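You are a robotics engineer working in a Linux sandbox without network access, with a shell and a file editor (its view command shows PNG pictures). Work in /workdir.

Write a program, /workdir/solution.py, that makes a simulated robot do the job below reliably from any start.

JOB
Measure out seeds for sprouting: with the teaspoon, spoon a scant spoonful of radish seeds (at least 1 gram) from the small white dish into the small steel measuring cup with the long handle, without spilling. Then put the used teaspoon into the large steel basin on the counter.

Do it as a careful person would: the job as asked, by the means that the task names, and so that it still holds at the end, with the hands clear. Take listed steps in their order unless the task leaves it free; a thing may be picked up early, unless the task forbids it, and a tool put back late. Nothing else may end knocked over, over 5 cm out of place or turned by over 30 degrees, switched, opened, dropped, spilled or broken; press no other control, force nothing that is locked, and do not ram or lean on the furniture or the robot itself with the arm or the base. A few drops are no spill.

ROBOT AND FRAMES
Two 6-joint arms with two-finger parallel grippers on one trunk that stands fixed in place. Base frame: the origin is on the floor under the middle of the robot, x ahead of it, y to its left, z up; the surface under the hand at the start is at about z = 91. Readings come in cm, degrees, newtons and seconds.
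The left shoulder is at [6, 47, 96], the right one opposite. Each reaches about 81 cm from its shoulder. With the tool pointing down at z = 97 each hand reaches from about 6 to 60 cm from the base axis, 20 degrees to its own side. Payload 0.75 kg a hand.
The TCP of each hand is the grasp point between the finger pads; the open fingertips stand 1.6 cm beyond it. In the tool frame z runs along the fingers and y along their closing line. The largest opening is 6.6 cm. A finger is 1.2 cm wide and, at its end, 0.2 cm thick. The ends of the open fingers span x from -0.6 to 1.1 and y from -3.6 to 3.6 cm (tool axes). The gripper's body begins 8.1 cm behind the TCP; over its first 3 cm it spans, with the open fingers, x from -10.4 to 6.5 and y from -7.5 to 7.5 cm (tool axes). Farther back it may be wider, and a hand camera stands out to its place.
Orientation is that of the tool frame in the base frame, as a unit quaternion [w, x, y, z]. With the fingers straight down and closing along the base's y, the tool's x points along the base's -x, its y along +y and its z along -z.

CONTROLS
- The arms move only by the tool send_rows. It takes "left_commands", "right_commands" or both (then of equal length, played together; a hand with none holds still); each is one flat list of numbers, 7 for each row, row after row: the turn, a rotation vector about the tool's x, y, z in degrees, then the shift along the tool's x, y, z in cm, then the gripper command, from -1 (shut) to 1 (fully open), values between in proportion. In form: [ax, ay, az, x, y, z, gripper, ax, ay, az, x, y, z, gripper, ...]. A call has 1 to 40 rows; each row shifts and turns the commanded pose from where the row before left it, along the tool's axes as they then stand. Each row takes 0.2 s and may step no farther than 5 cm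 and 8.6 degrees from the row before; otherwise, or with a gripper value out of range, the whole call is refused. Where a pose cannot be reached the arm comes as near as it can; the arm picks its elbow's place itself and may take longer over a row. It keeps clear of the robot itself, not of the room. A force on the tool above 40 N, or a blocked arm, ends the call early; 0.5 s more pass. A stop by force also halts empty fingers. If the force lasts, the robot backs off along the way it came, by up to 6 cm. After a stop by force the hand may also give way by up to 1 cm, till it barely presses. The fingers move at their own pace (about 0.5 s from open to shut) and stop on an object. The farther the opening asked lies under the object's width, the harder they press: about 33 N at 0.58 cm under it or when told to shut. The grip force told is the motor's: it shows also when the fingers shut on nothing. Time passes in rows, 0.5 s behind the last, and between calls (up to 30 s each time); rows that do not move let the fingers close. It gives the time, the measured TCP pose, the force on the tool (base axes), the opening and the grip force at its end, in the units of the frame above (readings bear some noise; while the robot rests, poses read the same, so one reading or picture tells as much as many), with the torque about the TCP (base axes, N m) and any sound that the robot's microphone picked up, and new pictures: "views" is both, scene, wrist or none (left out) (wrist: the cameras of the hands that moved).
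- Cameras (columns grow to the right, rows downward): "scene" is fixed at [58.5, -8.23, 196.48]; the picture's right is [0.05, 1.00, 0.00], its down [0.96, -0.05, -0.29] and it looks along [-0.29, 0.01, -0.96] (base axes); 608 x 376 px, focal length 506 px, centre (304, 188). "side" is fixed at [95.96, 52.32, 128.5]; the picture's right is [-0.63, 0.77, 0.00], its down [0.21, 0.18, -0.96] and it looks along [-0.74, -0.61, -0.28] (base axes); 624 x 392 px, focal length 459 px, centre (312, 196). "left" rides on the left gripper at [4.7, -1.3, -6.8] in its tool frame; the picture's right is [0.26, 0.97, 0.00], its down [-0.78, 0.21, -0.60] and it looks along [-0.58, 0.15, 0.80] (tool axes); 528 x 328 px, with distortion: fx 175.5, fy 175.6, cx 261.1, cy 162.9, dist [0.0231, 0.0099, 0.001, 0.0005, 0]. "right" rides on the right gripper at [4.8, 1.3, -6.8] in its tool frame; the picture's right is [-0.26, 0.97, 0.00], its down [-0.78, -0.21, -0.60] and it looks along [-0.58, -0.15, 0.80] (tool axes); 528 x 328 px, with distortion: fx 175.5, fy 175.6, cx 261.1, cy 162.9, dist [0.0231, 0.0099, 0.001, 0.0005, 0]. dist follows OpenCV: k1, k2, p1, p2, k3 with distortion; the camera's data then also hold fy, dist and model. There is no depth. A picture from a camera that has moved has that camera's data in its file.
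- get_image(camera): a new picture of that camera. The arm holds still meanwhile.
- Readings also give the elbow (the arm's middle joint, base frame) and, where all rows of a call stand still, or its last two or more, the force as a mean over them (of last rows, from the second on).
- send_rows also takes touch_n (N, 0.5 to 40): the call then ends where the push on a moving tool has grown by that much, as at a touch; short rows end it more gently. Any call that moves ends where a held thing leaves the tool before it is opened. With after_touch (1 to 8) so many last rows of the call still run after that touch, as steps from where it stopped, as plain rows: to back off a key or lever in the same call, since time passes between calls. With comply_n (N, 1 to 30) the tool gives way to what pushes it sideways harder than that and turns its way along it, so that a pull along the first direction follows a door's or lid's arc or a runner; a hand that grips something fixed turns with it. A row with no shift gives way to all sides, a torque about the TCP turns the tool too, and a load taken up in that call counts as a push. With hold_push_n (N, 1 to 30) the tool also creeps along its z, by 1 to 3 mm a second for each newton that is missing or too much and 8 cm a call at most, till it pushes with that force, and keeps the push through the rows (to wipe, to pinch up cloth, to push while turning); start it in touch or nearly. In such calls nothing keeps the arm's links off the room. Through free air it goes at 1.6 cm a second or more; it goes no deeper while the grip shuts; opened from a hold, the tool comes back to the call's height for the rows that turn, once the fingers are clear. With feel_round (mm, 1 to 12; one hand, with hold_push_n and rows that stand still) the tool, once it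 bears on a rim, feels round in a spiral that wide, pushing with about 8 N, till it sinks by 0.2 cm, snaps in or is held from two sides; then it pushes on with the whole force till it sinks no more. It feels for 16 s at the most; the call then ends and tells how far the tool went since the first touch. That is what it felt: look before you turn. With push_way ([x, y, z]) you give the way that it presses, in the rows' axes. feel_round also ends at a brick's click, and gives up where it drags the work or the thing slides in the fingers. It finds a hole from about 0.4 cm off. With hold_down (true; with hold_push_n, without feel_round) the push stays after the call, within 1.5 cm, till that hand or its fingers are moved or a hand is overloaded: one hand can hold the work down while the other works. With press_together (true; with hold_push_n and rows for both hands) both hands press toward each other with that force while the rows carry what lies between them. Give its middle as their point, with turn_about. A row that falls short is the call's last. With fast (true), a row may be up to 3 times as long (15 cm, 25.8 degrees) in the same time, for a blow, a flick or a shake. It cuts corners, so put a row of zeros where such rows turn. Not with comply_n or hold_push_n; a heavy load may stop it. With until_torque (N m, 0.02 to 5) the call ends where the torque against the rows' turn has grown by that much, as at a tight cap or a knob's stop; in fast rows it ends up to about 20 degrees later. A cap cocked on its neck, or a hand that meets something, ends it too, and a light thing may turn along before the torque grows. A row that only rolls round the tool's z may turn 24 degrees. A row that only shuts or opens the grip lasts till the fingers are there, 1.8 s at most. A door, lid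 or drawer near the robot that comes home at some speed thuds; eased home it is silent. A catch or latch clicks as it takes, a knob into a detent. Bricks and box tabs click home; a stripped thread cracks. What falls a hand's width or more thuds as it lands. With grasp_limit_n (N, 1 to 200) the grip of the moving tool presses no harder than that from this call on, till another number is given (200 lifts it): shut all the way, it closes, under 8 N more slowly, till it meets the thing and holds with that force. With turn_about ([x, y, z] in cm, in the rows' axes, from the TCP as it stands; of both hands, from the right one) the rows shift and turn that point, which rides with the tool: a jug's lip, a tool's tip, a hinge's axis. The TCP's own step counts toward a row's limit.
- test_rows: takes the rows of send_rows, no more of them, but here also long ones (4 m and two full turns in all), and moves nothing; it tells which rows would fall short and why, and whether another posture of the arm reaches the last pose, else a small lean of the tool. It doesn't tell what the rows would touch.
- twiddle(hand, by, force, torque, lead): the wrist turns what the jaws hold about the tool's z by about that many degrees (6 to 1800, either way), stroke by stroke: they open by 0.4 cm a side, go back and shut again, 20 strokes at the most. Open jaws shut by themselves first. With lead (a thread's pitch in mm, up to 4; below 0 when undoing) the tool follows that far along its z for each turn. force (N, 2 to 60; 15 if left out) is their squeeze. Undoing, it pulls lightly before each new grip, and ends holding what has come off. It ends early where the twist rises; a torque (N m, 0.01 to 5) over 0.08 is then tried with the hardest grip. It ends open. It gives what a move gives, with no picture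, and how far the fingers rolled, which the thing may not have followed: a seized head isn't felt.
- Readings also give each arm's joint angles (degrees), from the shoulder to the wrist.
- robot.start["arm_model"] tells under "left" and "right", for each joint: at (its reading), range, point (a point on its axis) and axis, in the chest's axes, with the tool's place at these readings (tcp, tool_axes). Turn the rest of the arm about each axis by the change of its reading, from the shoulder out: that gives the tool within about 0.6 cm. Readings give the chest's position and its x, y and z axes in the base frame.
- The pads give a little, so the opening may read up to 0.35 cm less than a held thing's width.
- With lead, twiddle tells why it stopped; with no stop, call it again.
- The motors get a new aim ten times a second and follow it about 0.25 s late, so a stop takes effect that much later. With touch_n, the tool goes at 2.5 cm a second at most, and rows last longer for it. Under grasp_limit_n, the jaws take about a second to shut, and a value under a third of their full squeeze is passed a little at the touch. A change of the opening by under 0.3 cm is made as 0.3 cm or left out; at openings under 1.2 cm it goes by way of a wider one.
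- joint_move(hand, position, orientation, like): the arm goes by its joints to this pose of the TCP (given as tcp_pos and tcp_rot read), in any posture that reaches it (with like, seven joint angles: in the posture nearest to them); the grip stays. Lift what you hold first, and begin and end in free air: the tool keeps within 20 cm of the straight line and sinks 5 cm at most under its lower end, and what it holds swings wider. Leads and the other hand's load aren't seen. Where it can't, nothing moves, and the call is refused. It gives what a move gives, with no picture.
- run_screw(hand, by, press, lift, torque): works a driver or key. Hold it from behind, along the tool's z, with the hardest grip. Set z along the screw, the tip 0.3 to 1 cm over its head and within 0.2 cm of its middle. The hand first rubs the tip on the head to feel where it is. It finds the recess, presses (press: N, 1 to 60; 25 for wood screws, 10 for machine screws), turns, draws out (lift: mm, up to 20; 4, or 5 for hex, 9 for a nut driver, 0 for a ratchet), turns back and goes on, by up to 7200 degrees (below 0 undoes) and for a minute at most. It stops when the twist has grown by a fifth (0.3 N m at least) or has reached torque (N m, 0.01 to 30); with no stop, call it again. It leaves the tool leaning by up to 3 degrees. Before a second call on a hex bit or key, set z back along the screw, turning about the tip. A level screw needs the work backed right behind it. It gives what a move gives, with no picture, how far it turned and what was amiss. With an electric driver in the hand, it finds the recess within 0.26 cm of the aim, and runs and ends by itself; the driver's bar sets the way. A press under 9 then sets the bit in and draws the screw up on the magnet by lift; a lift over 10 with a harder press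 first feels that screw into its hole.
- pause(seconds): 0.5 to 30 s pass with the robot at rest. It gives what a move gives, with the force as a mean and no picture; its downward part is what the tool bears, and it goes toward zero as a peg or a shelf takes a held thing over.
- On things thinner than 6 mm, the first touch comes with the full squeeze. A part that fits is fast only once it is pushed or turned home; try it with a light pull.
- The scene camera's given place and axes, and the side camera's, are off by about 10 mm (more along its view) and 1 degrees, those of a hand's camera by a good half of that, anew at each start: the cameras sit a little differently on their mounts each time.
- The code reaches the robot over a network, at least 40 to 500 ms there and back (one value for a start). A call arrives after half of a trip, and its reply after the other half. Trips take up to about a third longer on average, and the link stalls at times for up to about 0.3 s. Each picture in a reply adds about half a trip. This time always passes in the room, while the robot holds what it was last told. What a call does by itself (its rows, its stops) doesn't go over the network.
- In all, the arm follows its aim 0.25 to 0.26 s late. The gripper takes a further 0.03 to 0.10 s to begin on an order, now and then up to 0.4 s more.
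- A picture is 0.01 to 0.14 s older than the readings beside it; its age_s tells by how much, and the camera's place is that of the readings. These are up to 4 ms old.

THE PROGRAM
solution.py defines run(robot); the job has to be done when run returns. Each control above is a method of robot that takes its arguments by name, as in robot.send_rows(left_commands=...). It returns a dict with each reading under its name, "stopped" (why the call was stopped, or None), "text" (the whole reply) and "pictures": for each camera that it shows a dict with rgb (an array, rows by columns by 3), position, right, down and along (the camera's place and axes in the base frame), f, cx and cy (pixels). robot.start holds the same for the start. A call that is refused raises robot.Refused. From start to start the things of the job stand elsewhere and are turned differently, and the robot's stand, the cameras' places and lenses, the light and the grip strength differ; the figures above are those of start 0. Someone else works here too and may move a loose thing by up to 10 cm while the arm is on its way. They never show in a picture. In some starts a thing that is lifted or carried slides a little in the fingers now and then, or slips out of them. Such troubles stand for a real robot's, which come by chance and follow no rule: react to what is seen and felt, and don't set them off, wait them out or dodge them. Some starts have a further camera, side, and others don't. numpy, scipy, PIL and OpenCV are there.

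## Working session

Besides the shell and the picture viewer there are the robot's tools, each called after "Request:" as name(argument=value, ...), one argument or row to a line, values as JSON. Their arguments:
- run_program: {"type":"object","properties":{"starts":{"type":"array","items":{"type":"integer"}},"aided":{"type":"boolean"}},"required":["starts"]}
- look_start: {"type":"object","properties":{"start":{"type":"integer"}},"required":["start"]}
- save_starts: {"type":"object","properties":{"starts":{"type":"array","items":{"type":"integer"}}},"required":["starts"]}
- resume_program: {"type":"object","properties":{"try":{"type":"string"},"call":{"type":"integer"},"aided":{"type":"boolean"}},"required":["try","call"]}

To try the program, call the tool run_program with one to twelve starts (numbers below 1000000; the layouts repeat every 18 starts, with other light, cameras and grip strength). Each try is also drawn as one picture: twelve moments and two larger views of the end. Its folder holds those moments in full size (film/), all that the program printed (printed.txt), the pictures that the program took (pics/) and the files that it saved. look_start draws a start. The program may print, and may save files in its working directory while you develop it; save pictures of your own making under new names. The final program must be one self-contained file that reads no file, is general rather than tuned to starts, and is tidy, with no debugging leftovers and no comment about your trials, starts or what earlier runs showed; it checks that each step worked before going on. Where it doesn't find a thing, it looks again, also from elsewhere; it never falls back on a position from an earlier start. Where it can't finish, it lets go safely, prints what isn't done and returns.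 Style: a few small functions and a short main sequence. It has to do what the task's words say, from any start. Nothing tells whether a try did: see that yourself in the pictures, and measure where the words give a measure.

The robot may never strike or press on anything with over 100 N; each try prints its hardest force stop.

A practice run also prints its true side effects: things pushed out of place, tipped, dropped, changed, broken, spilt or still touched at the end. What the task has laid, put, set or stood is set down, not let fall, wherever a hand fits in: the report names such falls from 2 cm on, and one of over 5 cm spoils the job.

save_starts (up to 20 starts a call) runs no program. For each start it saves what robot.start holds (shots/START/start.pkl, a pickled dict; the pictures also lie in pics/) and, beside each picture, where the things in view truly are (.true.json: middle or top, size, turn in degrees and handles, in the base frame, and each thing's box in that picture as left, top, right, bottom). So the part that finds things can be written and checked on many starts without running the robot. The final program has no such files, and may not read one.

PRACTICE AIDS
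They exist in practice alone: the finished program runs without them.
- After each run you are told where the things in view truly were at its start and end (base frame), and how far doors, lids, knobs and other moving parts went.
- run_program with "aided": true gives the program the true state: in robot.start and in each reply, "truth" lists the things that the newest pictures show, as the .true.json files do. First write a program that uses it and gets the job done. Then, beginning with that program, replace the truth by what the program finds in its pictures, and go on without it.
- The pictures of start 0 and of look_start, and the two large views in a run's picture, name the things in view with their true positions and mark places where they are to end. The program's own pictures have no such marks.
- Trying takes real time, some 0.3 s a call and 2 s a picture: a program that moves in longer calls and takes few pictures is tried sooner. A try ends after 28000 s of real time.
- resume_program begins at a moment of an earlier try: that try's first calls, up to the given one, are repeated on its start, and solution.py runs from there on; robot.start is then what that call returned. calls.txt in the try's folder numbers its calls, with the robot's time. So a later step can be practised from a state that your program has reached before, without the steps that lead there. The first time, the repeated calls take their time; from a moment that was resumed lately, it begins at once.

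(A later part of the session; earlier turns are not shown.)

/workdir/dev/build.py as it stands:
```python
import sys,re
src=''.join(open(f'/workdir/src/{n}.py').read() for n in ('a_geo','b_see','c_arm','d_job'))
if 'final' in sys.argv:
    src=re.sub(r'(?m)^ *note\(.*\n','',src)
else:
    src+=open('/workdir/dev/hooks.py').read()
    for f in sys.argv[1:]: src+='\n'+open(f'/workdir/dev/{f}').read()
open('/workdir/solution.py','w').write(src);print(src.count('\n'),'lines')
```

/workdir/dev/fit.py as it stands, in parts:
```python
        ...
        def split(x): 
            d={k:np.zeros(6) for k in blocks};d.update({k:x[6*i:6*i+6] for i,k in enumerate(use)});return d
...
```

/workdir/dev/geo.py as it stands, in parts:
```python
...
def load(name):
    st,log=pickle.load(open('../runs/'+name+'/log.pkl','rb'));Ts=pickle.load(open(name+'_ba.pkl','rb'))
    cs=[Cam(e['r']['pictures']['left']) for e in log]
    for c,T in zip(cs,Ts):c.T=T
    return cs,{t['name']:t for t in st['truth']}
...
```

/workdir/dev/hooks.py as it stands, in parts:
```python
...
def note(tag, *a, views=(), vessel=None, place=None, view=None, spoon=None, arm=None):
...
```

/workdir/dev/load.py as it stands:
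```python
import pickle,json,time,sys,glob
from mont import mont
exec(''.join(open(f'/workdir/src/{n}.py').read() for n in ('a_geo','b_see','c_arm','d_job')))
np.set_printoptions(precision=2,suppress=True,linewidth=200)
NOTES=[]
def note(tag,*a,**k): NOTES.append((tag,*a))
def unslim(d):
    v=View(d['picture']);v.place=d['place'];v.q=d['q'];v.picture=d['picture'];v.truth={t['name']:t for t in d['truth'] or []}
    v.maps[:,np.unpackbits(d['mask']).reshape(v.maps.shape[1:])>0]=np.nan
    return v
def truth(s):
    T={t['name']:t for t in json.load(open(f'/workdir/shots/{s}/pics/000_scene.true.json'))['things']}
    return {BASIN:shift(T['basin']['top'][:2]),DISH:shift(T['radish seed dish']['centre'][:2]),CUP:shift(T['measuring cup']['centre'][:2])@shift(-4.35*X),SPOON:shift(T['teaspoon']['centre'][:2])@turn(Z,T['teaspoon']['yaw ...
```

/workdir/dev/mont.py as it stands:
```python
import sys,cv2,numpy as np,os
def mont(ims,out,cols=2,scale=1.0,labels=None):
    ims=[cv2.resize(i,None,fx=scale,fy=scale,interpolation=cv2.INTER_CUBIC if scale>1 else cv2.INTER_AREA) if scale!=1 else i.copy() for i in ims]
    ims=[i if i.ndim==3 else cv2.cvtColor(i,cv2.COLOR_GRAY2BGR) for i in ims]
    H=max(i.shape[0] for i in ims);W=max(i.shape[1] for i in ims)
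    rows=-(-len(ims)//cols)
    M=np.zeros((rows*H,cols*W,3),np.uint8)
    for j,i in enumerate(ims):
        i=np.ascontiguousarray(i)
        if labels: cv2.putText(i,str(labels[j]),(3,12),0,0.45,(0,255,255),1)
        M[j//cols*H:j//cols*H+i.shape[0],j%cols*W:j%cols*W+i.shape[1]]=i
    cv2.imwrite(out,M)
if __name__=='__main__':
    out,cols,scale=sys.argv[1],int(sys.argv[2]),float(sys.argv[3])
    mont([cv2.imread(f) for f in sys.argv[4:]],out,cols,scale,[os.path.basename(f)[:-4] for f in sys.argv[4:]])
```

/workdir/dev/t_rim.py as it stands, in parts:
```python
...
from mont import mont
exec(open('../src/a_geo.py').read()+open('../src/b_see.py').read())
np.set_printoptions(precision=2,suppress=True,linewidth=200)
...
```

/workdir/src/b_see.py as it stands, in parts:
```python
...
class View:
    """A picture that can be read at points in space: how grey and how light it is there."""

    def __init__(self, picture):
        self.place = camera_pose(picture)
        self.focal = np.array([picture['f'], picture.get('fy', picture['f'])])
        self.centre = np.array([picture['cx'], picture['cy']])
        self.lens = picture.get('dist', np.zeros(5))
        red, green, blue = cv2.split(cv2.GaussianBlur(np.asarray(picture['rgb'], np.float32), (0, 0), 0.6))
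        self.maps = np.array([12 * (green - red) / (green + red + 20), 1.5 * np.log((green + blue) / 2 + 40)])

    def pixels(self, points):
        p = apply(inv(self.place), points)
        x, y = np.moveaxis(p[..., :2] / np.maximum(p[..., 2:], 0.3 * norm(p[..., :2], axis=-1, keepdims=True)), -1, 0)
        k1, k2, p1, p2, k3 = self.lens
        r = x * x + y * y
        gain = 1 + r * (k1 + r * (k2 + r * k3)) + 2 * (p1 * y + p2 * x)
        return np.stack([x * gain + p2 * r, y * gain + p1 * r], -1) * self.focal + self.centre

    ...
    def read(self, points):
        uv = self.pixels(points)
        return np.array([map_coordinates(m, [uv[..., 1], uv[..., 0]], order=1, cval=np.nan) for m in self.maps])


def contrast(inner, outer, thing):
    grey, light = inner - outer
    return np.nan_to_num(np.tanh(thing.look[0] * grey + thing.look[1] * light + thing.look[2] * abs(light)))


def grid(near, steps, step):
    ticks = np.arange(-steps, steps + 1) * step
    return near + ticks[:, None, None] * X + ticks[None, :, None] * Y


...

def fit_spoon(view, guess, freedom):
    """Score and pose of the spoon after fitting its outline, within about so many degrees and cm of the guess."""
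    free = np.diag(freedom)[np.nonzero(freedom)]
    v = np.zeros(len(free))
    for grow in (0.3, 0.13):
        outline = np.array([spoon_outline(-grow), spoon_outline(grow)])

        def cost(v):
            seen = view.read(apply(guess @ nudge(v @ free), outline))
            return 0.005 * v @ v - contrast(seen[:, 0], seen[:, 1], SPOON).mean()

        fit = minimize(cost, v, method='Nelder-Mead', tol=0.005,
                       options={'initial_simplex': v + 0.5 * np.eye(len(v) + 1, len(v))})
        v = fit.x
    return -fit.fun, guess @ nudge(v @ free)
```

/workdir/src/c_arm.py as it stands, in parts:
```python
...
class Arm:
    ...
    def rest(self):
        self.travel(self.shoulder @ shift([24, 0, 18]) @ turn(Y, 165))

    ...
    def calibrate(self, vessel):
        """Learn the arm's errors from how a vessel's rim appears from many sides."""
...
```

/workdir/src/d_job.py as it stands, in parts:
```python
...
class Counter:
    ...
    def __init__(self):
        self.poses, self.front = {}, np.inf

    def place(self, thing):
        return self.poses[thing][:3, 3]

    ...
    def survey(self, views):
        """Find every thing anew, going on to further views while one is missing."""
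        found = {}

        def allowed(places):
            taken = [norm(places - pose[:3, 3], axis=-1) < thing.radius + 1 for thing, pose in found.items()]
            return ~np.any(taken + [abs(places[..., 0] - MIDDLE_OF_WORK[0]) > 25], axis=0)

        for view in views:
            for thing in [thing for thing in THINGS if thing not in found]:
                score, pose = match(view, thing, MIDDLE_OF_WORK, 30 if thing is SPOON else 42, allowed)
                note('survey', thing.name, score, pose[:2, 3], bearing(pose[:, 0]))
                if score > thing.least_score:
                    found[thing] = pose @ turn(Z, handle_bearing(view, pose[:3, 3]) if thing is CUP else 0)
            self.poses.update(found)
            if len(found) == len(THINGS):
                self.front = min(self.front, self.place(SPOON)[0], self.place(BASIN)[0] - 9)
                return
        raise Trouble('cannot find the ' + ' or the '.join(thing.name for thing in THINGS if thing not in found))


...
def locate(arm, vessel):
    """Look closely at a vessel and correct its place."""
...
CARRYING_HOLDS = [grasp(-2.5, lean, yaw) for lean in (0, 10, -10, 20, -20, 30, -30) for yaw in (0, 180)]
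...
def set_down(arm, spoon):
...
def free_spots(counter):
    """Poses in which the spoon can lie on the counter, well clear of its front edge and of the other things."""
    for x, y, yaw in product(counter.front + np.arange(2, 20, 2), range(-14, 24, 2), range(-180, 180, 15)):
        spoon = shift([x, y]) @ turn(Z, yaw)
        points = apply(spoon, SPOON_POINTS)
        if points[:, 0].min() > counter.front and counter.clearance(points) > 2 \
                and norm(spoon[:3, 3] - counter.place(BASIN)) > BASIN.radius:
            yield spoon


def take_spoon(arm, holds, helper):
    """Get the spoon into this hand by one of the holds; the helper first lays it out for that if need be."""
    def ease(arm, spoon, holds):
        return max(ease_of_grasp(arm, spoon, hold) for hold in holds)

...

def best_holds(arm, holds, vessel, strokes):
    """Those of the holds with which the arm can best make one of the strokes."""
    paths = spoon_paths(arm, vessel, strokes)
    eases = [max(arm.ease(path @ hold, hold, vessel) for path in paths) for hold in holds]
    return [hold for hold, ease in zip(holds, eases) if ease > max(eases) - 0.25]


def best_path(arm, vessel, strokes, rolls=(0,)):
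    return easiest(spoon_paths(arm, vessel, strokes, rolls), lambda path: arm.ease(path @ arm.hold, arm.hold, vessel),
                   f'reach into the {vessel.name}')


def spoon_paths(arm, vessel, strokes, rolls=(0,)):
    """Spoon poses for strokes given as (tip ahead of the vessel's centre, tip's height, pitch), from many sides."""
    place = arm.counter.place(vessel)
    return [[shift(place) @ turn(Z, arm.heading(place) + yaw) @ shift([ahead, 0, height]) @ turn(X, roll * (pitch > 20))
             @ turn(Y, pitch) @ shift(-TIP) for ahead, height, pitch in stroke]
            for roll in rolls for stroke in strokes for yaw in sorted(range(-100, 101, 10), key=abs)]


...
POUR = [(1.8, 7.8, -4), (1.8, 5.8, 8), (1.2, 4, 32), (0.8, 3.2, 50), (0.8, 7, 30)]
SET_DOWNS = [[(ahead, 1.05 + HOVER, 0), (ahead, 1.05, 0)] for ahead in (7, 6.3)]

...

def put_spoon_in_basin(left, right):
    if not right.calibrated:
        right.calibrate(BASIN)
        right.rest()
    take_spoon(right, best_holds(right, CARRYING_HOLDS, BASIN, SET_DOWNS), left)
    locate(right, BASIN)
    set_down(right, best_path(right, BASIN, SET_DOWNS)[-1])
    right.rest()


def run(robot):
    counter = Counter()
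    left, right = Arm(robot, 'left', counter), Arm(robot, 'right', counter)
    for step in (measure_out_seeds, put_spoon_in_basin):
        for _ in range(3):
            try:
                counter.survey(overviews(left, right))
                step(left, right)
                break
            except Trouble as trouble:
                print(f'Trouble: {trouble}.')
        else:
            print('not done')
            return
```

View /workdir/pics/m.png

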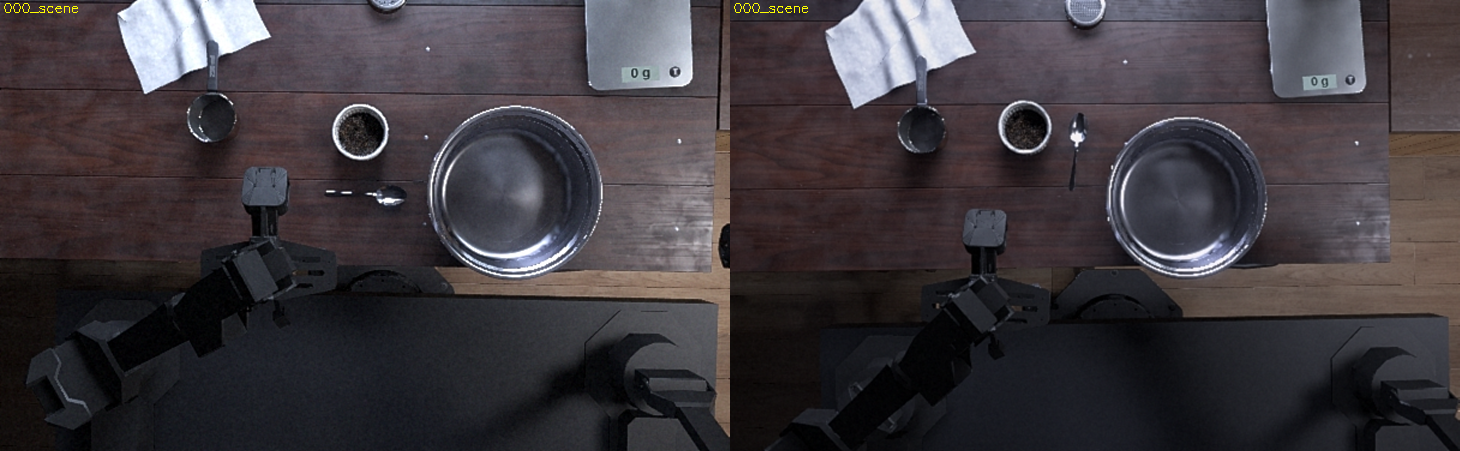

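```bash
cd /workdir && python3 - <<'E'
a=open('src/b_see.py').read()
a=a.replace("how grey and how light it is there","how grey, how light and how yellow it is there")
a=a.replace("1.5 * np.log((green + blue) / 2 + 40)])","1.5 * np.log((green + blue) / 2 + 40),\n                              12 * (green - blue) / (green + blue + 20)])")
a=a.replace("grey, light = inner - outer","grey, light = inner[:2] - outer[:2]")
a=a.replace('''def fit_spoon''','''def front_edge(view, inside):
    """How near to the robot the counter goes on, to the left of a point on it; no nearer, if its edge doesn't show."""
    strip = inside - np.arange(0, 18, 0.25)[:, None, None] * X + np.arange(0, 25, 0.4)[:, None] * Y
    _, light, yellow = abs(np.median(np.nan_to_num(view.read(strip) - view.read(strip + 1.5 * X), nan=9), axis=2))
    return strip[np.argmax(light + yellow / 2 > 0.26), 0, 0]


def fit_spoon''')
open('src/b_see.py','w').write(a)
a=open('src/d_job.py').read()
a=a.replace("self.front = min(self.front, self.place(SPOON)[0], self.place(BASIN)[0] - 9)","self.front = front_edge(view, self.place(BASIN) + [-7, 15, 0])\n                note('front', self.front, self.front - self.place(CUP)[0], view=view)").replace("{}, np.inf","{}, None")
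a=a.replace("counter.front + np.arange(2, 20, 2)","counter.front + np.arange(4, 22, 2)").replace("min() > counter.front and","min() > counter.front + 2 and")
a=a.replace("for ahead in (7, 6.3)]","for ahead in (7, 6.3, 7.7, 5.5, 8.5)]").replace("range(-100, 101, 10)","range(-180, 180, 10)")
i,j=a.index('def put_spoon_in_basin'),a.index('def run(')
a=a[:i]+'''def put_spoon_in_basin(left, right):
    holds = [hold for hold in CARRYING_HOLDS if stroke_ease(left, hold, BASIN, SET_DOWNS) > 0.7]
    arm = left if holds else right
    if not arm.calibrated:
        arm.calibrate(BASIN)
        arm.rest()
    take_spoon(arm, holds or best_holds(arm, CARRYING_HOLDS, BASIN, SET_DOWNS), left)
    locate(arm, BASIN)
    set_down(arm, best_path(arm, BASIN, SET_DOWNS)[-1])
    arm.rest()


'''+a[j:]
i,j=a.index('def best_holds'),a.index('def best_path')
a=a[:i]+'''def stroke_ease(arm, hold, vessel, strokes):
    return max(arm.ease(path @ hold, hold, vessel) for path in spoon_paths(arm, vessel, strokes))


def best_holds(arm, holds, vessel, strokes):
    """Those of the holds with which the arm can best make one of the strokes."""
    eases = [stroke_ease(arm, hold, vessel, strokes) for hold in holds]
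    return [hold for hold, ease in zip(holds, eases) if ease > max(eases) - 0.25]


'''+a[j:]
open('src/d_job.py','w').write(a)
E
python3 dev/build.py; cd dev; python3 t_plan.py e 18 | cut -d'|' -f1,4-
```

```text
735 lines
0 lpick(40,0) | lay[29.  0.],-90 | rpick(0,0) | basin
1 lpick(35,0) | lay[29.  2.],-90 | rpick(-10f,0) | basin
2 lpick(30,0) | lay[34.  4.],-90 | rpick(-20f,0) | basin
3 lpick(40,0) | lay[34. -4.],-90 | rpick(0,0) | basin
4 lpick(40,0) 0.43 | lay[34. -4.],-90 | rpick(0,0) | basin
5 lpick(0,0) 0.40 | scoop11,-15 | pour-28,r0 carry 0.60 | lay[29.  2.],-90 | rpick(-10f,0) | basin
6 lpick(40,0) | lay[29. -4.],-90 | rpick(0,0) | basin
7 lpick(30,0) | lay[34. 10.],-90 0.30 | rpick(-30f,0) 0.30 | basin
8 lpick(25,0) 0.52 | lay[29.  8.],-90 | rpick(-20f,0) | basin
9 lpick(44,0) 0.92 | lay[29.  2.],-90 | rpick(-10f,0) | basin
10 lpick(0,0) 0.40 | scoop11,-49 | pour-31,r0 carry | lay[34. 10.],-90 0.83 | rpick(-30f,0) 0.83 | basin
11 lpick(40,0) | lay[29.  8.],-90 | rpick(-20f,0) | basin
12 lpick(0,0) | scoop11,-13 | pour-28,r0 carry 0.61 | lay[29.  8.],-90 | rpick(-20f,0) | basin
13 lpick(0,0) | scoop11,-58 | pour-28,r0 carry | lay[29.  2.],-90 | rpick(-10f,0) | basin
14 lpick(44,0) | lay[39.  8.],-90 0.10 | rpick(-30f,0) 0.10 | basin
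15 lpick(40,0) | lay[29.  2.],-90 | rpick(-10f,0) | basin
16 lpick(30,0) | lay[29.  6.],-90 | rpick(-20f,0) | basin
17 lpick(0,0) 0.40 | scoop11,-49 | pour-31,r0 carry | NO WAY TO LAY THE TEASPOON OUT
1 of 18
```

Request:
run_program(
  starts=[0,1,2],
  aided=true,
)

```text
start 0: the program ran to its end; ended at 393 s after 212 calls; force stops 0; side effects: teaspoon is still touched; picture: runs/012_start0/film.png
truly, at the start (base frame, cm): teaspoon middle [30.3, 8.4, 91.7], turned 60.0 degrees; radish seed dish middle [43.9, 13.3, 93.3], turned -117.0 degrees; measuring cup middle [52.2, 28.0, 93.6], turned 0.0 degrees; basin top [44.4, -14.9, 91.4], turned 1.0 degrees; kitchen scale tare button middle [56.8, -47.1, 92.9], slid to -0.0 (shut 0.0, open 0.2); steel basin middle [44.4, -14.9, 95.4], turned 1.0 degrees; kitchen scale middle [65.0, -41.0, 91.9], turned -86.0 degrees; seed cupboard drawer middle [47.8, -31.4, 78.0], slid to 0.0 (shut 0.0, open 47.5)
truly, at the end (base frame, cm): teaspoon middle [34.1, -47.5, 113.0], turned 1.0 degrees; radish seed dish middle [44.3, 12.5, 93.3], turned -117.0 degrees; measuring cup middle [52.2, 28.0, 93.6], turned 0.0 degrees; basin top [44.4, -14.9, 91.4], turned 1.0 degrees; rag middle [66.8, 33.2, 91.5], its own corners [[52.5, 40.9, 91.1], [62.4, 19.5, 91.1], [77.5, 23.9, 92.4], [58.6, 38.1, 91.4]], 61% lying open; radish seed pouch middle [77.0, 21.4, 97.3]; mason jar middle [90.0, 24.4, 99.6], turned -88.0 degrees; kitchen scale tare button middle [56.8, -47.1, 92.9], slid to -0.0 (shut 0.0, open 0.2); mesh lid middle [70.0, 0.0, 91.9], turned -90.0 degrees; pea seed pouch middle [92.0, 11.6, 97.3]; steel basin middle [44.4, -14.9, 95.4], turned 1.0 degrees; kitchen scale middle [65.0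, -41.0, 91.9], turned -86.0 degrees
truly, parts that move: kitchen scale tare button slides from 0 (shut) to 2 (open) mm: -0 at the start, -0 to -0 on the way, -0 at the end; seed cupboard drawer slides from 0 (shut) to 475 (open) mm: 0 at the start, 0 to 0 on the way, 0 at the end
Trouble: the teaspoon is not where it was.
Trouble: the basin is not where it was.
Trouble: the teaspoon is not where it was.
Trouble: the teaspoon is not where it was.
not done

start 1: the program ran to its end; ended at 363 s after 187 calls; force stops 0; side effects: teaspoon is still touched; picture: runs/012_start1/film.png
truly, at the start (base frame, cm): teaspoon middle [26.5, 8.9, 91.7], turned -79.0 degrees; radish seed dish middle [45.4, 9.6, 93.3], turned 13.0 degrees; measuring cup middle [52.2, 33.0, 93.6], turned 0.0 degrees; basin top [44.0, -13.0, 91.4], turned -90.0 degrees; kitchen scale tare button middle [56.8, -42.1, 92.9], slid to -0.0 (shut 0.0, open 0.2); steel basin middle [44.0, -13.0, 95.4], turned -90.0 degrees; kitchen scale middle [65.0, -36.0, 91.9], turned -86.0 degrees
truly, at the end (base frame, cm): teaspoon middle [32.8, 46.2, 111.5], turned -2.0 degrees; radish seed dish middle [45.9, 8.8, 93.3], turned 14.0 degrees; measuring cup middle [52.2, 33.0, 93.6], turned 0.0 degrees; basin top [44.0, -13.0, 91.4], turned -90.0 degrees; kitchen scale tare button middle [56.8, -42.1, 92.9], slid to -0.0 (shut 0.0, open 0.2); steel basin middle [44.0, -13.0, 95.4], turned -90.0 degrees; kitchen scale middle [65.0, -36.0, 91.9], turned -86.0 degrees; rag middle [66.8, 38.2, 91.5], its own corners [[52.5, 45.9, 91.1], [62.4, 24.5, 91.1], [77.5, 28.9, 92.4], [58.6, 43.1, 91.4]], 61% lying open
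truly, parts that move: kitchen scale tare button slides from 0 (shut) to 2 (open) mm: -0 at the start, -0 to -0 on the way, -0 at the end; seed cupboard drawer slides from 0 (shut) to 475 (open) mm: 0 at the start, 0 to 0 on the way, 0 at the end
Trouble: the views of the basin do not agree.
Trouble: the views of the basin do not agree.
Trouble: cannot find the teaspoon.
not done

start 2: the program ran to its end; ended at 114 s after 64 calls; force stops 0; side effects: none; picture: runs/012_start2/film.png
truly, at the start (base frame, cm): teaspoon middle [37.1, 17.4, 91.7], turned -42.0 degrees; radish seed dish middle [51.2, 21.7, 93.3], turned 166.0 degrees; measuring cup middle [57.2, 33.0, 93.6], turned 0.0 degrees; basin top [49.0, -13.0, 91.4], turned -90.0 degrees; kitchen scale tare button middle [61.8, -42.1, 92.9], slid to -0.0 (shut 0.0, open 0.2); steel basin middle [49.0, -13.0, 95.4], turned -90.0 degrees
truly, at the end (base frame, cm): teaspoon middle [36.3, 9.0, 91.7], turned -35.0 degrees; radish seed dish middle [51.2, 21.7, 93.3], turned 166.0 degrees; measuring cup middle [57.2, 33.0, 93.6], turned 0.0 degrees; basin top [49.0, -13.0, 91.4], turned -90.0 degrees; steel basin middle [49.0, -13.0, 95.4], turned -90.0 degrees; kitchen scale tare button middle [61.8, -42.1, 92.9], slid to -0.0 (shut 0.0, open 0.2); mesh lid middle [75.0, 5.0, 91.9], turned -90.0 degrees
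truly, parts that move: kitchen scale tare button slides from 0 (shut) to 2 (open) mm: -0 at the start, -0 to -0 on the way, -0 at the end; right crockery cupboard door turns from 0 (shut) to 108 (open) degrees: 0 at the start, 0 to 0 on the way, 0 at the end; seed cupboard drawer slides from 0 (shut) to 475 (open) mm: 0 at the start, 0 to 0 on the way, 0 at the end
Trouble: the teaspoon is not where it was.
Trouble: the left arm was stopped: stopped in row 1 (left hand): the held thing left the tool; the commanded pose is now the measured one.
Trouble: the teaspoon is not where it was.
not done
```

```bash
cd /workdir && cut -c1-190 runs/012_start0/notes.txt | awk '!/ scoop /||c++<11'; echo; cut -c1-220 runs/012_start2/notes.txt | grep -v survey; grep calib runs/012_start1/notes.txt
```

```text
1 6.3 survey basin 0.71 [ 43.  -14.4] 0.0 F13
2 6.3 survey seed dish 0.81 [42.2 13.6] 0.0 F0
3 6.3 survey measuring cup 0.8 [46.  28.6] 0.0 F0
4 6.3 survey teaspoon 0.75 [28.4  8.8] 65.0 F0
5 6.3 front 22.25 -23.75 F0
6 50.6 calibrate left 6 7.77 [-0.05 -0.27  0.1  -2.05  0.97  0.85  0.03 -0.16 -0.09  0.14  0.17 -0.34 -0.03 -0.07  0.2  -0.96  0.79 -0.27] F28
7 58.7 spoon 0.81 [28.56  8.71] 61.99 F21
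8 63.0 hover 0.07 [ 0.09 -0.15] 0.12 F27
9 71.6 survey basin 0.72 [ 43.  -14.4] 0.0 F12
10 71.6 survey seed dish 0.81 [42.2 13.6] 0.0 F0
11 71.6 survey measuring cup 0.81 [46.  28.6] 0.0 F0
12 71.6 survey teaspoon 0.79 [29.4 -0.8] 70.0 F0
13 71.6 front 22.25 -23.75 F0
14 71.6 ease grasp the teaspoon 0.58 F0
15 81.1 spoon 0.86 [29.41 -0.92] 65.7 F28
16 86.0 hover 0.86 [-0.01  0.18] 0.48 F25
17 93.0 grasped 0.62 [-0.12 -0.12  0.22] [-0.45  0.42 -0.64] F12
18 94.7 lifted 0.62 TRUE [31.6, -1.3, 94.8] 65.0 1 EST [29.64 -0.91 94.75] 65 0 F9
19 108.6 down 0.62 [-0.06 -0.09 -0.13] TRUE [28.0, 7.3, 91.7] -90.0 1 EST [26.19  7.9  91.58] -90 0 F20
20 114.8 spoon 0.83 [26.26  7.75] -90.92 F22
21 120.0 hover 0.64 [ 0.1  -0.07] 1.27 F15
22 127.7 grasped 0.73 [ 0.13 -0.24  0.14] [-0.48 -0.8  -0.2 ] F15
23 129.4 lifted 0.73 TRUE [28.0, 7.3, 95.0] -92.0 2 EST [26.26  7.79 95.  ] -91 1 F10
24 134.3 locate measuring cup [ 0.3  -0.28  0.  ] F12
25 136.8 locate seed dish [ 0.04 -0.1   0.  ] F24
26 144.8 scoop 0.73 [ 0.02 -0.15  0.12] F21
27 146.3 scoop 0.73 [-0.13  0.01 -0.39] F21
28 147.7 scoop 0.73 [0.04 0.04 0.13] F20
29 149.0 scoop 0.73 [-0.03  0.08 -0.06] F19
30 150.4 scoop 0.73 [-0.04  0.11  0.05] F12
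31 151.9 scoop 0.73 [-0.06 -0.17 -0.02] F17
32 153.8 scoop 0.73 [-0.    0.06  0.26] F16
33 155.6 scoop 0.73 [ 0.05 -0.05 -0.06] F14
34 156.8 scoop 0.73 [0.05 0.01 0.19] F15
35 158.5 scoop 0.73 [-0.15 -0.06  0.06] F9
36 158.5 risen TRUE [41.7, 17.1, 98.7] -64.0 8 EST [40.07 17.45 98.39] -63 4 F0
37 171.4 poured 0.73 TRUE [44.2, 31.6, 101.8] -46.0 27 EST [ 42.59  32.03 101.52] -45 30 F18
38 174.8 locate measuring cup [-0.03 -0.02  0.  ] F24
39 177.4 locate seed dish [ 0.09 -0.26  0.  ] F24
40 185.0 scoop 0.73 [ 0.01 -0.09 -0.05] F22
50 199.1 risen TRUE [42.0, 16.9, 98.9] -64.0 9 EST [40.37 17.16 98.47] -63 5 F0
51 213.7 poured 0.73 TRUE [44.2, 31.6, 101.8] -46.0 26 EST [ 42.5   32.02 101.44] -45 30 F18
52 217.2 locate measuring cup [0.04 0.02 0.  ] F24
53 219.7 locate seed dish [ 0.14 -0.25  0.  ] F24
64 241.2 risen TRUE [42.1, 16.7, 98.9] -64.0 9 EST [40.48 17.01 98.48] -63 4 F0
65 256.0 poured 0.73 TRUE [44.1, 31.6, 101.9] -46.0 26 EST [ 42.48  32.   101.51] -45 30 F18
66 259.4 locate measuring cup [-0.    0.02  0.  ] F24
67 265.4 survey basin 0.72 [ 42.8 -14.4] 0.0 F13
68 265.4 survey seed dish 0.79 [42.6 12.8] 0.0 F0
69 265.4 survey measuring cup 0.81 [46.  28.6] 0.0 F0
70 265.4 survey teaspoon 0.51 [60.2 31. ] -160.0 F0
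71 265.4 front 22.05 -23.95 F0
72 304.6 calibrate right 8 20.8 [-0.09  0.02 -0.3   4.31  1.75  0.76  0.2  -0.13 -0.03 -0.35 -0.48 -0.19  0.03  0.27 -0.1  -0.27 -0.44  0.3 ] F27
73 324.1 down 0.73 [ 0.05 -0.13  0.13] TRUE [27.9, -4.5, 91.8] -91.0 2 EST [26.12 -4.13 91.86] -90 1 F14
74 338.4 spoon 0.78 [26.18 -4.12] -90.99 F24
75 342.5 hover 0.66 [ 0.14 -0.03] 0.14 F10
76 350.2 grasped 0.68 [-0.02 -0.32  0.05] [-0.23 -0.02  0.22] F26
77 352.0 lifted 0.7 TRUE [28.0, -4.5, 94.9] -90.0 3 EST [26.22 -4.11 94.84] -91 0 F9
78 358.9 locate basin None F30
79 365.5 survey basin 0.72 [ 42.8 -14.4] 0.0 F14
80 365.5 survey seed dish 0.79 [42.6 12.8] 0.0 F0
81 365.5 survey measuring cup 0.81 [46.2 28.6] 0.0 F0
82 365.5 survey teaspoon 0.52 [60.2 31. ] -160.0 F0
83 365.5 front 22.05 -24.15 F0
84 365.5 ease grasp the teaspoon 0.16 F0
85 375.8 spoon 0.3 [63.02 30.85] -154.35 F22
86 382.3 survey basin 0.73 [ 42.8 -14.4] 0.0 F14
87 382.3 survey seed dish 0.79 [42.6 12.8] 0.0 F0
88 382.3 survey measuring cup 0.81 [46.  28.6] 0.0 F0
89 382.3 survey teaspoon 0.51 [60.2 31. ] -160.0 F0
90 382.3 front 22.05 -23.95 F0
91 382.3 ease grasp the teaspoon 0.29 F0
92 392.7 spoon 0.27 [63.14 31.14] -156.16 F22

5 6.2 front 30.4 -23.8 F0
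6 44.7 calibrate left 8 16.38 [ 0.25  0.18 -0.21 -1.16  1.97  0.29  0.76  0.08  0.06  0.24 -0.39 -0.12  0.1  -0.05 -0.32  1.85 -0.66 -0.06] F28
7 49.5 spoon 0.77 [38.33 16.55] -42.01 F21
8 53.9 hover 0.14 [-0.04 -0.01] 1.72 F15
13 59.6 front 30.4 -23.8 F0
14 68.6 spoon 0.75 [38.28  7.7 ] -35.59 F25
15 74.6 hover 0.6 [-0.08  0.06] -0.85 F15
16 81.3 grasped 0.78 [ 0.08 -0.17  0.06] [ 0.01 -0.49 -0.42] F15
17 82.8 lifted 0.91 TRUE [36.7, 8.8, 93.0] -36.0 16 EST [38.15  7.65 94.92] -36 1 F10
TEXT 83.8 ["left joints allow a turn about the tool's z of: [210.0, -130.0]", 'stopped in row 1 (left hand): the held thing left the tool; the commanded pose is now the measured one']
22 90.6 front 30.4 -23.8 F0
23 106.1 down 0.0 [ 0.05 -0.08 -0.07] TRUE [36.3, 9.0, 91.7] -35.0 0 EST [34.45 -2.09 91.67] -90 0 F15
24 113.5 spoon 0.23 [37.23 -4.77] 110.64 F20
6 45.1 calibrate left 10 16.82 [ 0.45 -0.01  0.14  0.35 -1.22  4.88  0.06  0.01  0.22  0.35  0.1  -0.69  0.08  0.02  0.08  0.36  0.47  0.06] F31
60 257.8 calibrate right 5 8.18 [-0.12  0.17  0.37 -1.74  2.32  0.86  0.18  0.23  0.19  0.33 -0.43 -0.63  0.04  0.02  0.25  1.29  0.93  0.31] F27
68 323.5 calibrate right 5 7.19 [-0.22  0.08  0.25 -1.55  2.09  1.1   0.13  0.18  0.16  0.35 -0.53 -0.49  0.03  0.04  0.17  1.11  0.59  0.25] F28
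```

```bash
cd /workdir && python3 dev/mont.py pics/m.png 4 0.45 runs/012_start0/v006_cal*.jpg runs/012_start1/v060_cal*.jpg runs/012_start0/v078* runs/012_start0/v007* runs/012_start0/v021* runs/012_start2/v017*
```

```text
(no output)
```

View /workdir/pics/m.png

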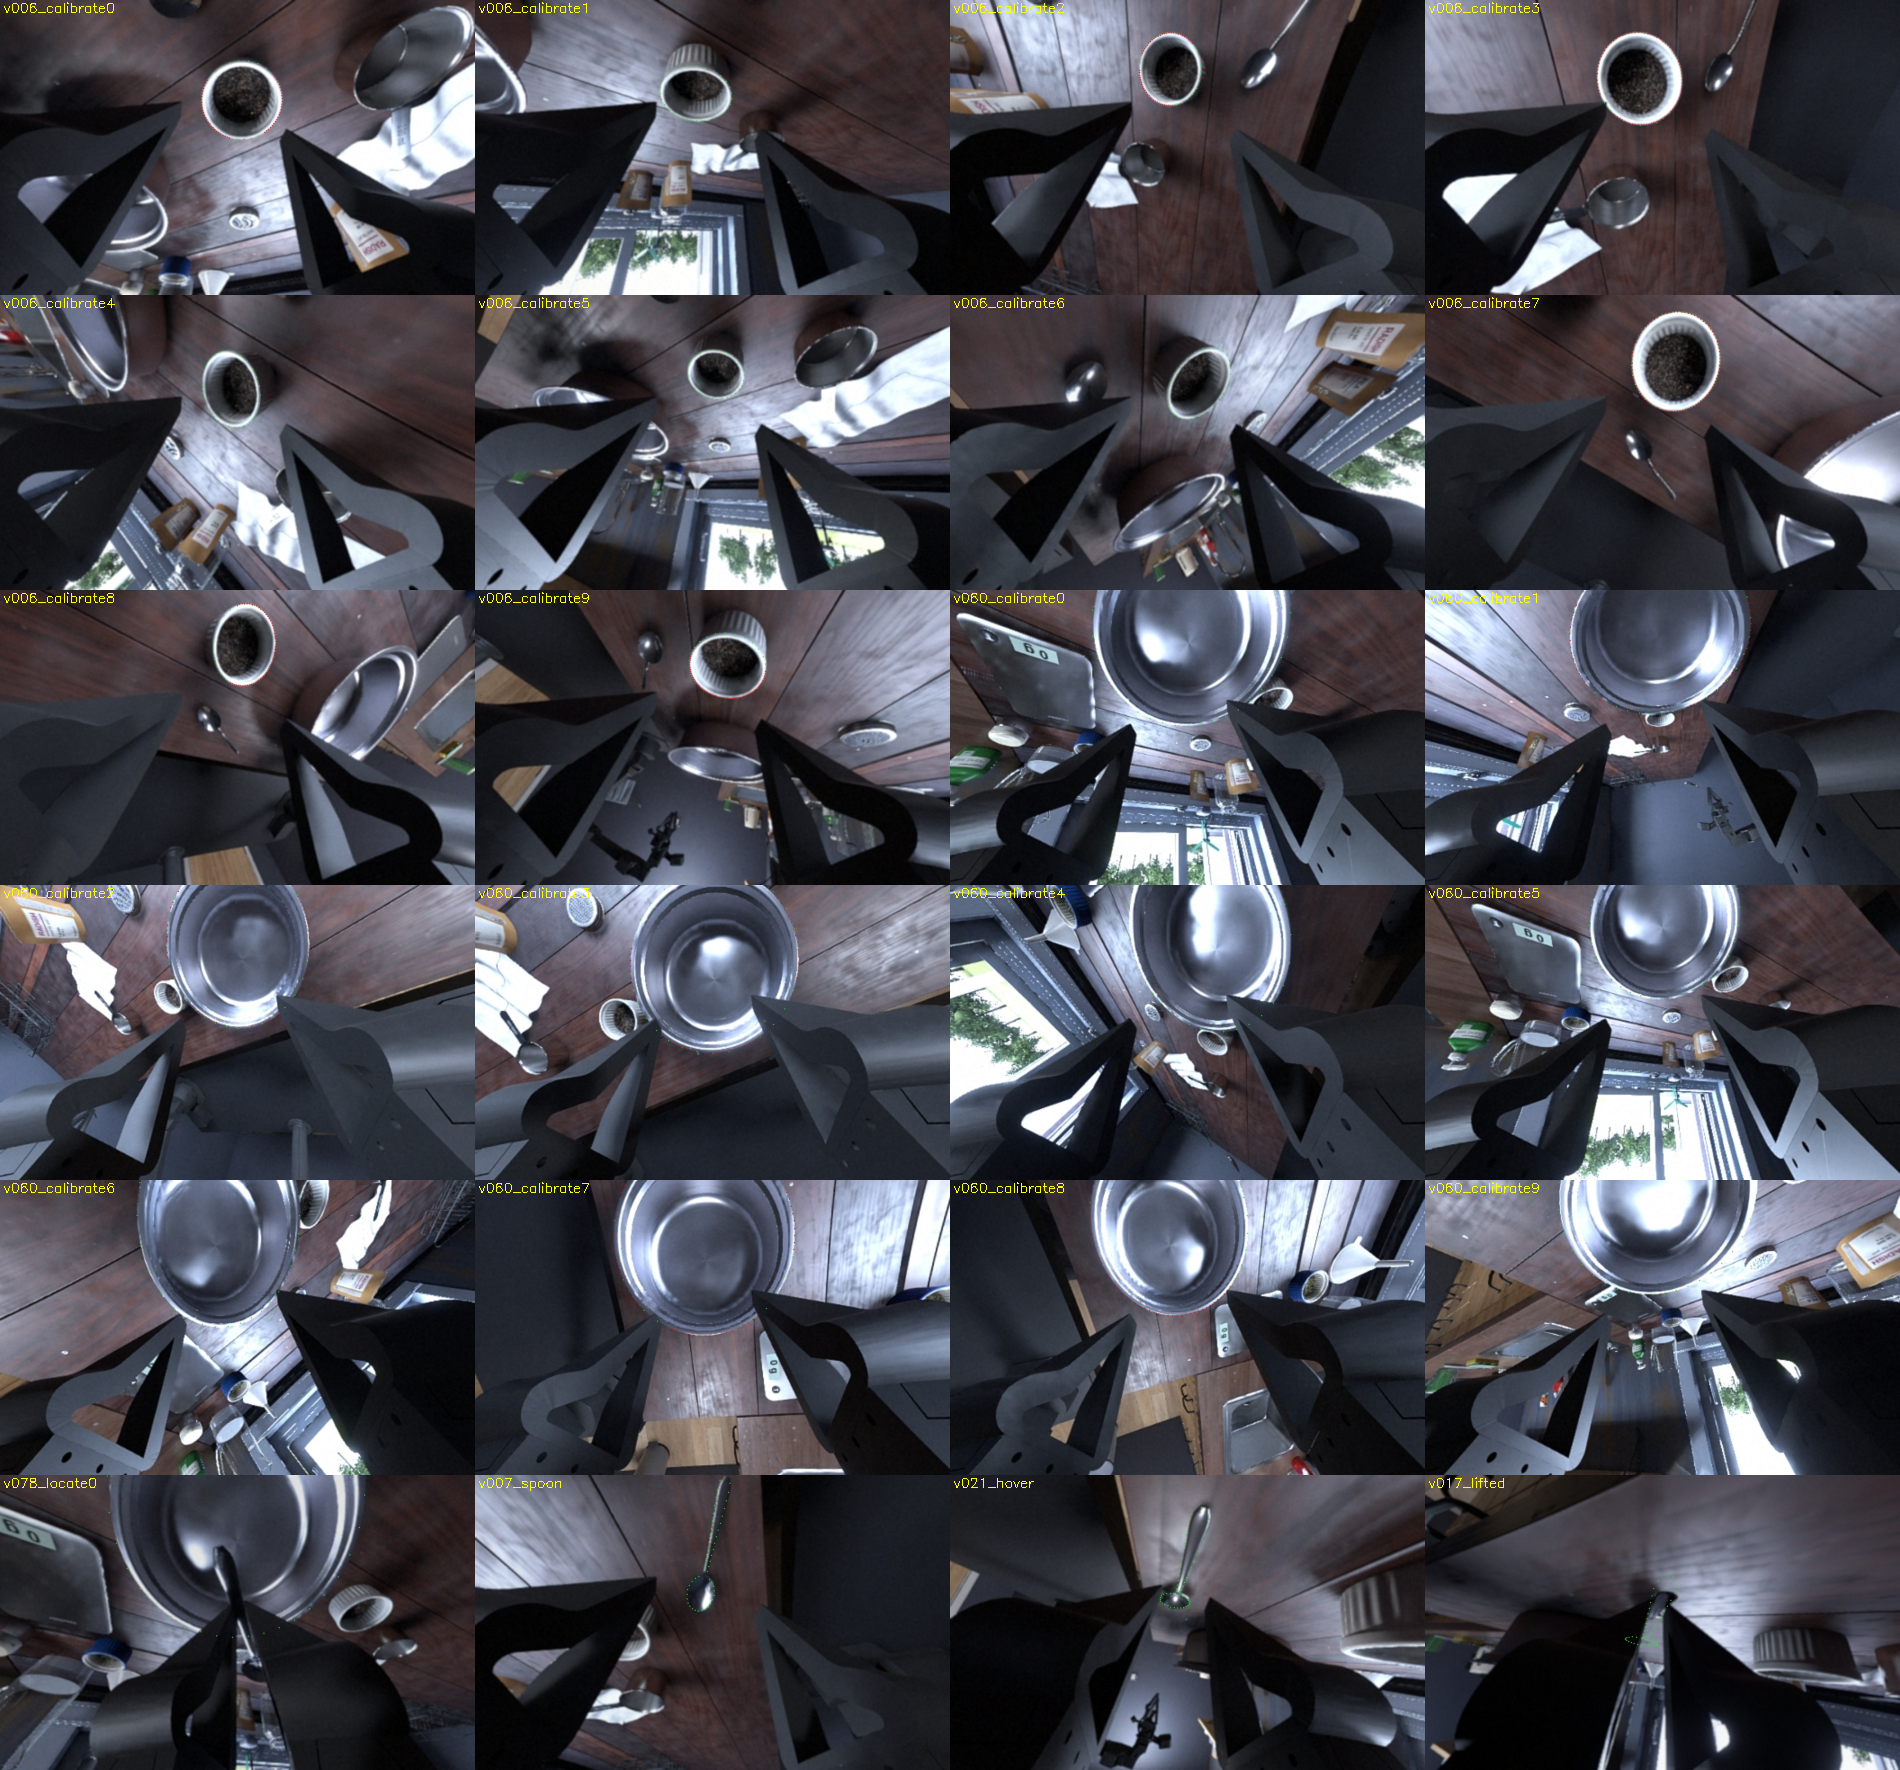

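```bash
cd /workdir/dev && cat > v_cup.py <<'E'
from load import *
ims=[];lab=[]
for r in sys.argv[1:]:
  for f in sorted(glob.glob(f'../runs/{r}/log.pkl')):
    for e in pickle.load(open(f,'rb')):
        if e['tag']=='locate' and 'cup' in e['a'][0]:
            v=unslim(e['views'][0]);uv=v.pixels(grid(e['place']+e['a'][1]+0.3*Z,200,0.02)).astype('f4')
            o=cv2.remap(v.picture['rgb'][...,::-1],uv[...,0],uv[...,1],cv2.INTER_CUBIC).astype('f4')
            m=np.median(o[100:300,100:300]);ims.append(np.clip(o*110/m,0,255).astype('u1'));lab.append(f"{f.split('/')[2]} {m:.0f}")
mont(ims,'../pics/m.png',4,1,lab)
E
python3 v_cup.py '012*'
```

```text
(no output)
```

View /workdir/pics/m.png

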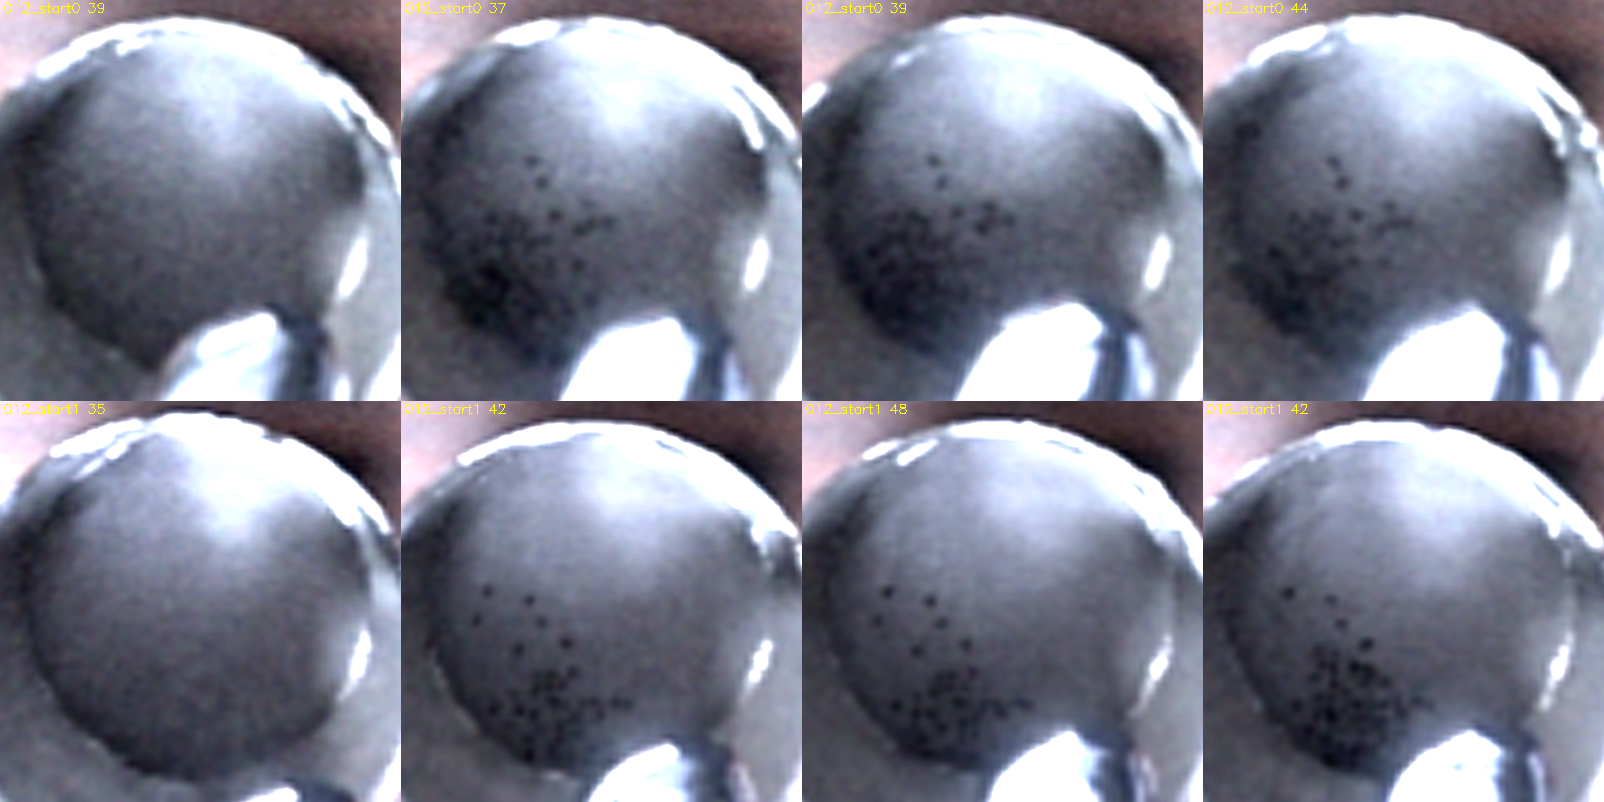

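```bash
cd /workdir/dev && sed "s/'cup' in/'dish' in/; s/0.3\*Z/1.0*Z/; s/o\*110/o*70/" v_cup.py > v_dish.py && python3 v_dish.py '012*' && python3 - <<'E'
import cv2
m=cv2.imread('../pics/m.png');print(m.shape)
E
```

```text
(802, 1604, 3)
```

View /workdir/pics/m.png

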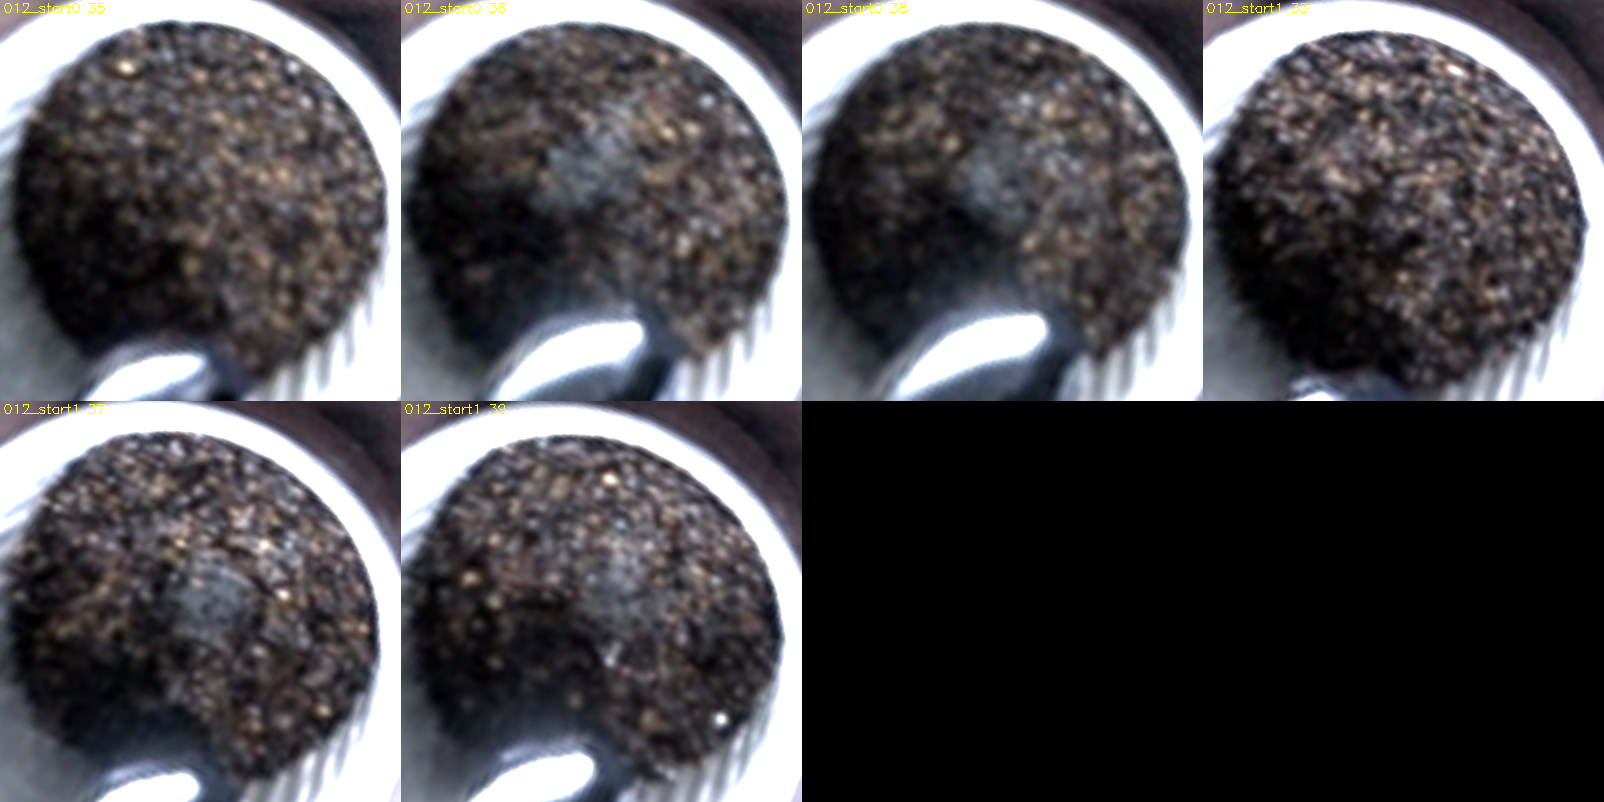

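```bash
cd /workdir/dev && python3 - <<'E'
from load import *
L=pickle.load(open('../runs/012_start0/log.pkl','rb'))
e=[e for e in L if e['tag']=='locate'][-2]
for t in e['views'][0]['truth']:
    if any(k in t['name'] for k in ('cup','dish','spoon','scale','seeds')): print(t)
E
ls ../runs/012_start0 | grep -v jpg; ls ../runs/012_start0/film; cd ..; python3 - <<'E'
import cv2,glob
f=sorted(glob.glob('runs/012_start0/film/*'));print([cv2.imread(x).shape for x in f[-3:] if x.endswith(('png','jpg'))],cv2.imread('runs/012_start0/film.png').shape)
E
```

```text
{'name': 'teaspoon', 'centre': [50.6, 26.8, 104.9], 'size': [14.0, 3.4, 1.4], 'yaw': -26.0, 'tilt': 36, 'foot_top_z': [100.2, 109.6], 'handles': [[49.3, 27.5, 106.2]]}
{'name': 'radish seed dish', 'centre': [44.3, 12.5, 93.3], 'size': [9.0, 8.8, 4.6], 'yaw': -117.0, 'tilt': 0, 'foot_top_z': [91.0, 95.6]}
{'name': 'measuring cup', 'centre': [52.2, 28.0, 93.6], 'size': [16.5, 7.8, 5.2], 'yaw': 0.0, 'tilt': 0, 'foot_top_z': [91.0, 96.2], 'handles': [[57.1, 28.0, 96.0]]}
{'name': 'radish seed pouch', 'centre': [77.0, 21.4, 97.3], 'corners': [[80.7, 18.6, 101.6], [73.4, 24.3, 102.8], [73.4, 24.3, 101.6], [80.7, 18.5, 103.8]], 'top_z': 104.1}
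{'name': 'kitchen scale tare button', 'centre': [56.8, -47.1, 92.9], 'handles': [[56.8, -47.1, 93.1]], 'moves': 'slides', 'axis': [0.0, 0.0, -1.0], 'now': -0.0, 'shut_open': [0.0, 0.2]}
{'name': 'kitchen scale', 'centre': [65.0, -41.0, 91.9], 'size': [17.0, 22.0, 1.8], 'yaw': -86.0, 'tilt': 0, 'foot_top_z': [91.0, 92.8]}
{'name': 'seed cupboard drawer', 'centre': [47.8, -31.4, 78.0], 'handles': [[23.0, -31.4, 79.7]], 'moves': 'slides', 'axis': [-1.0, 0.0, 0.0], 'now': 0.0, 'shut_open': [0.0, 47.5]}
calls.txt
film
film.png
log.pkl
notes.txt
pics
printed.txt
solution.py
00_0s.png
01_23s.png
02_46s.png
03_81s.png
04_102s.png
05_129s.png
06_154s.png
07_196s.png
08_232s.png
09_282s.png
10_338s.png
11_393s.png
[(400, 640, 3), (400, 640, 3), (400, 640, 3)] (1000, 1280, 3)
```

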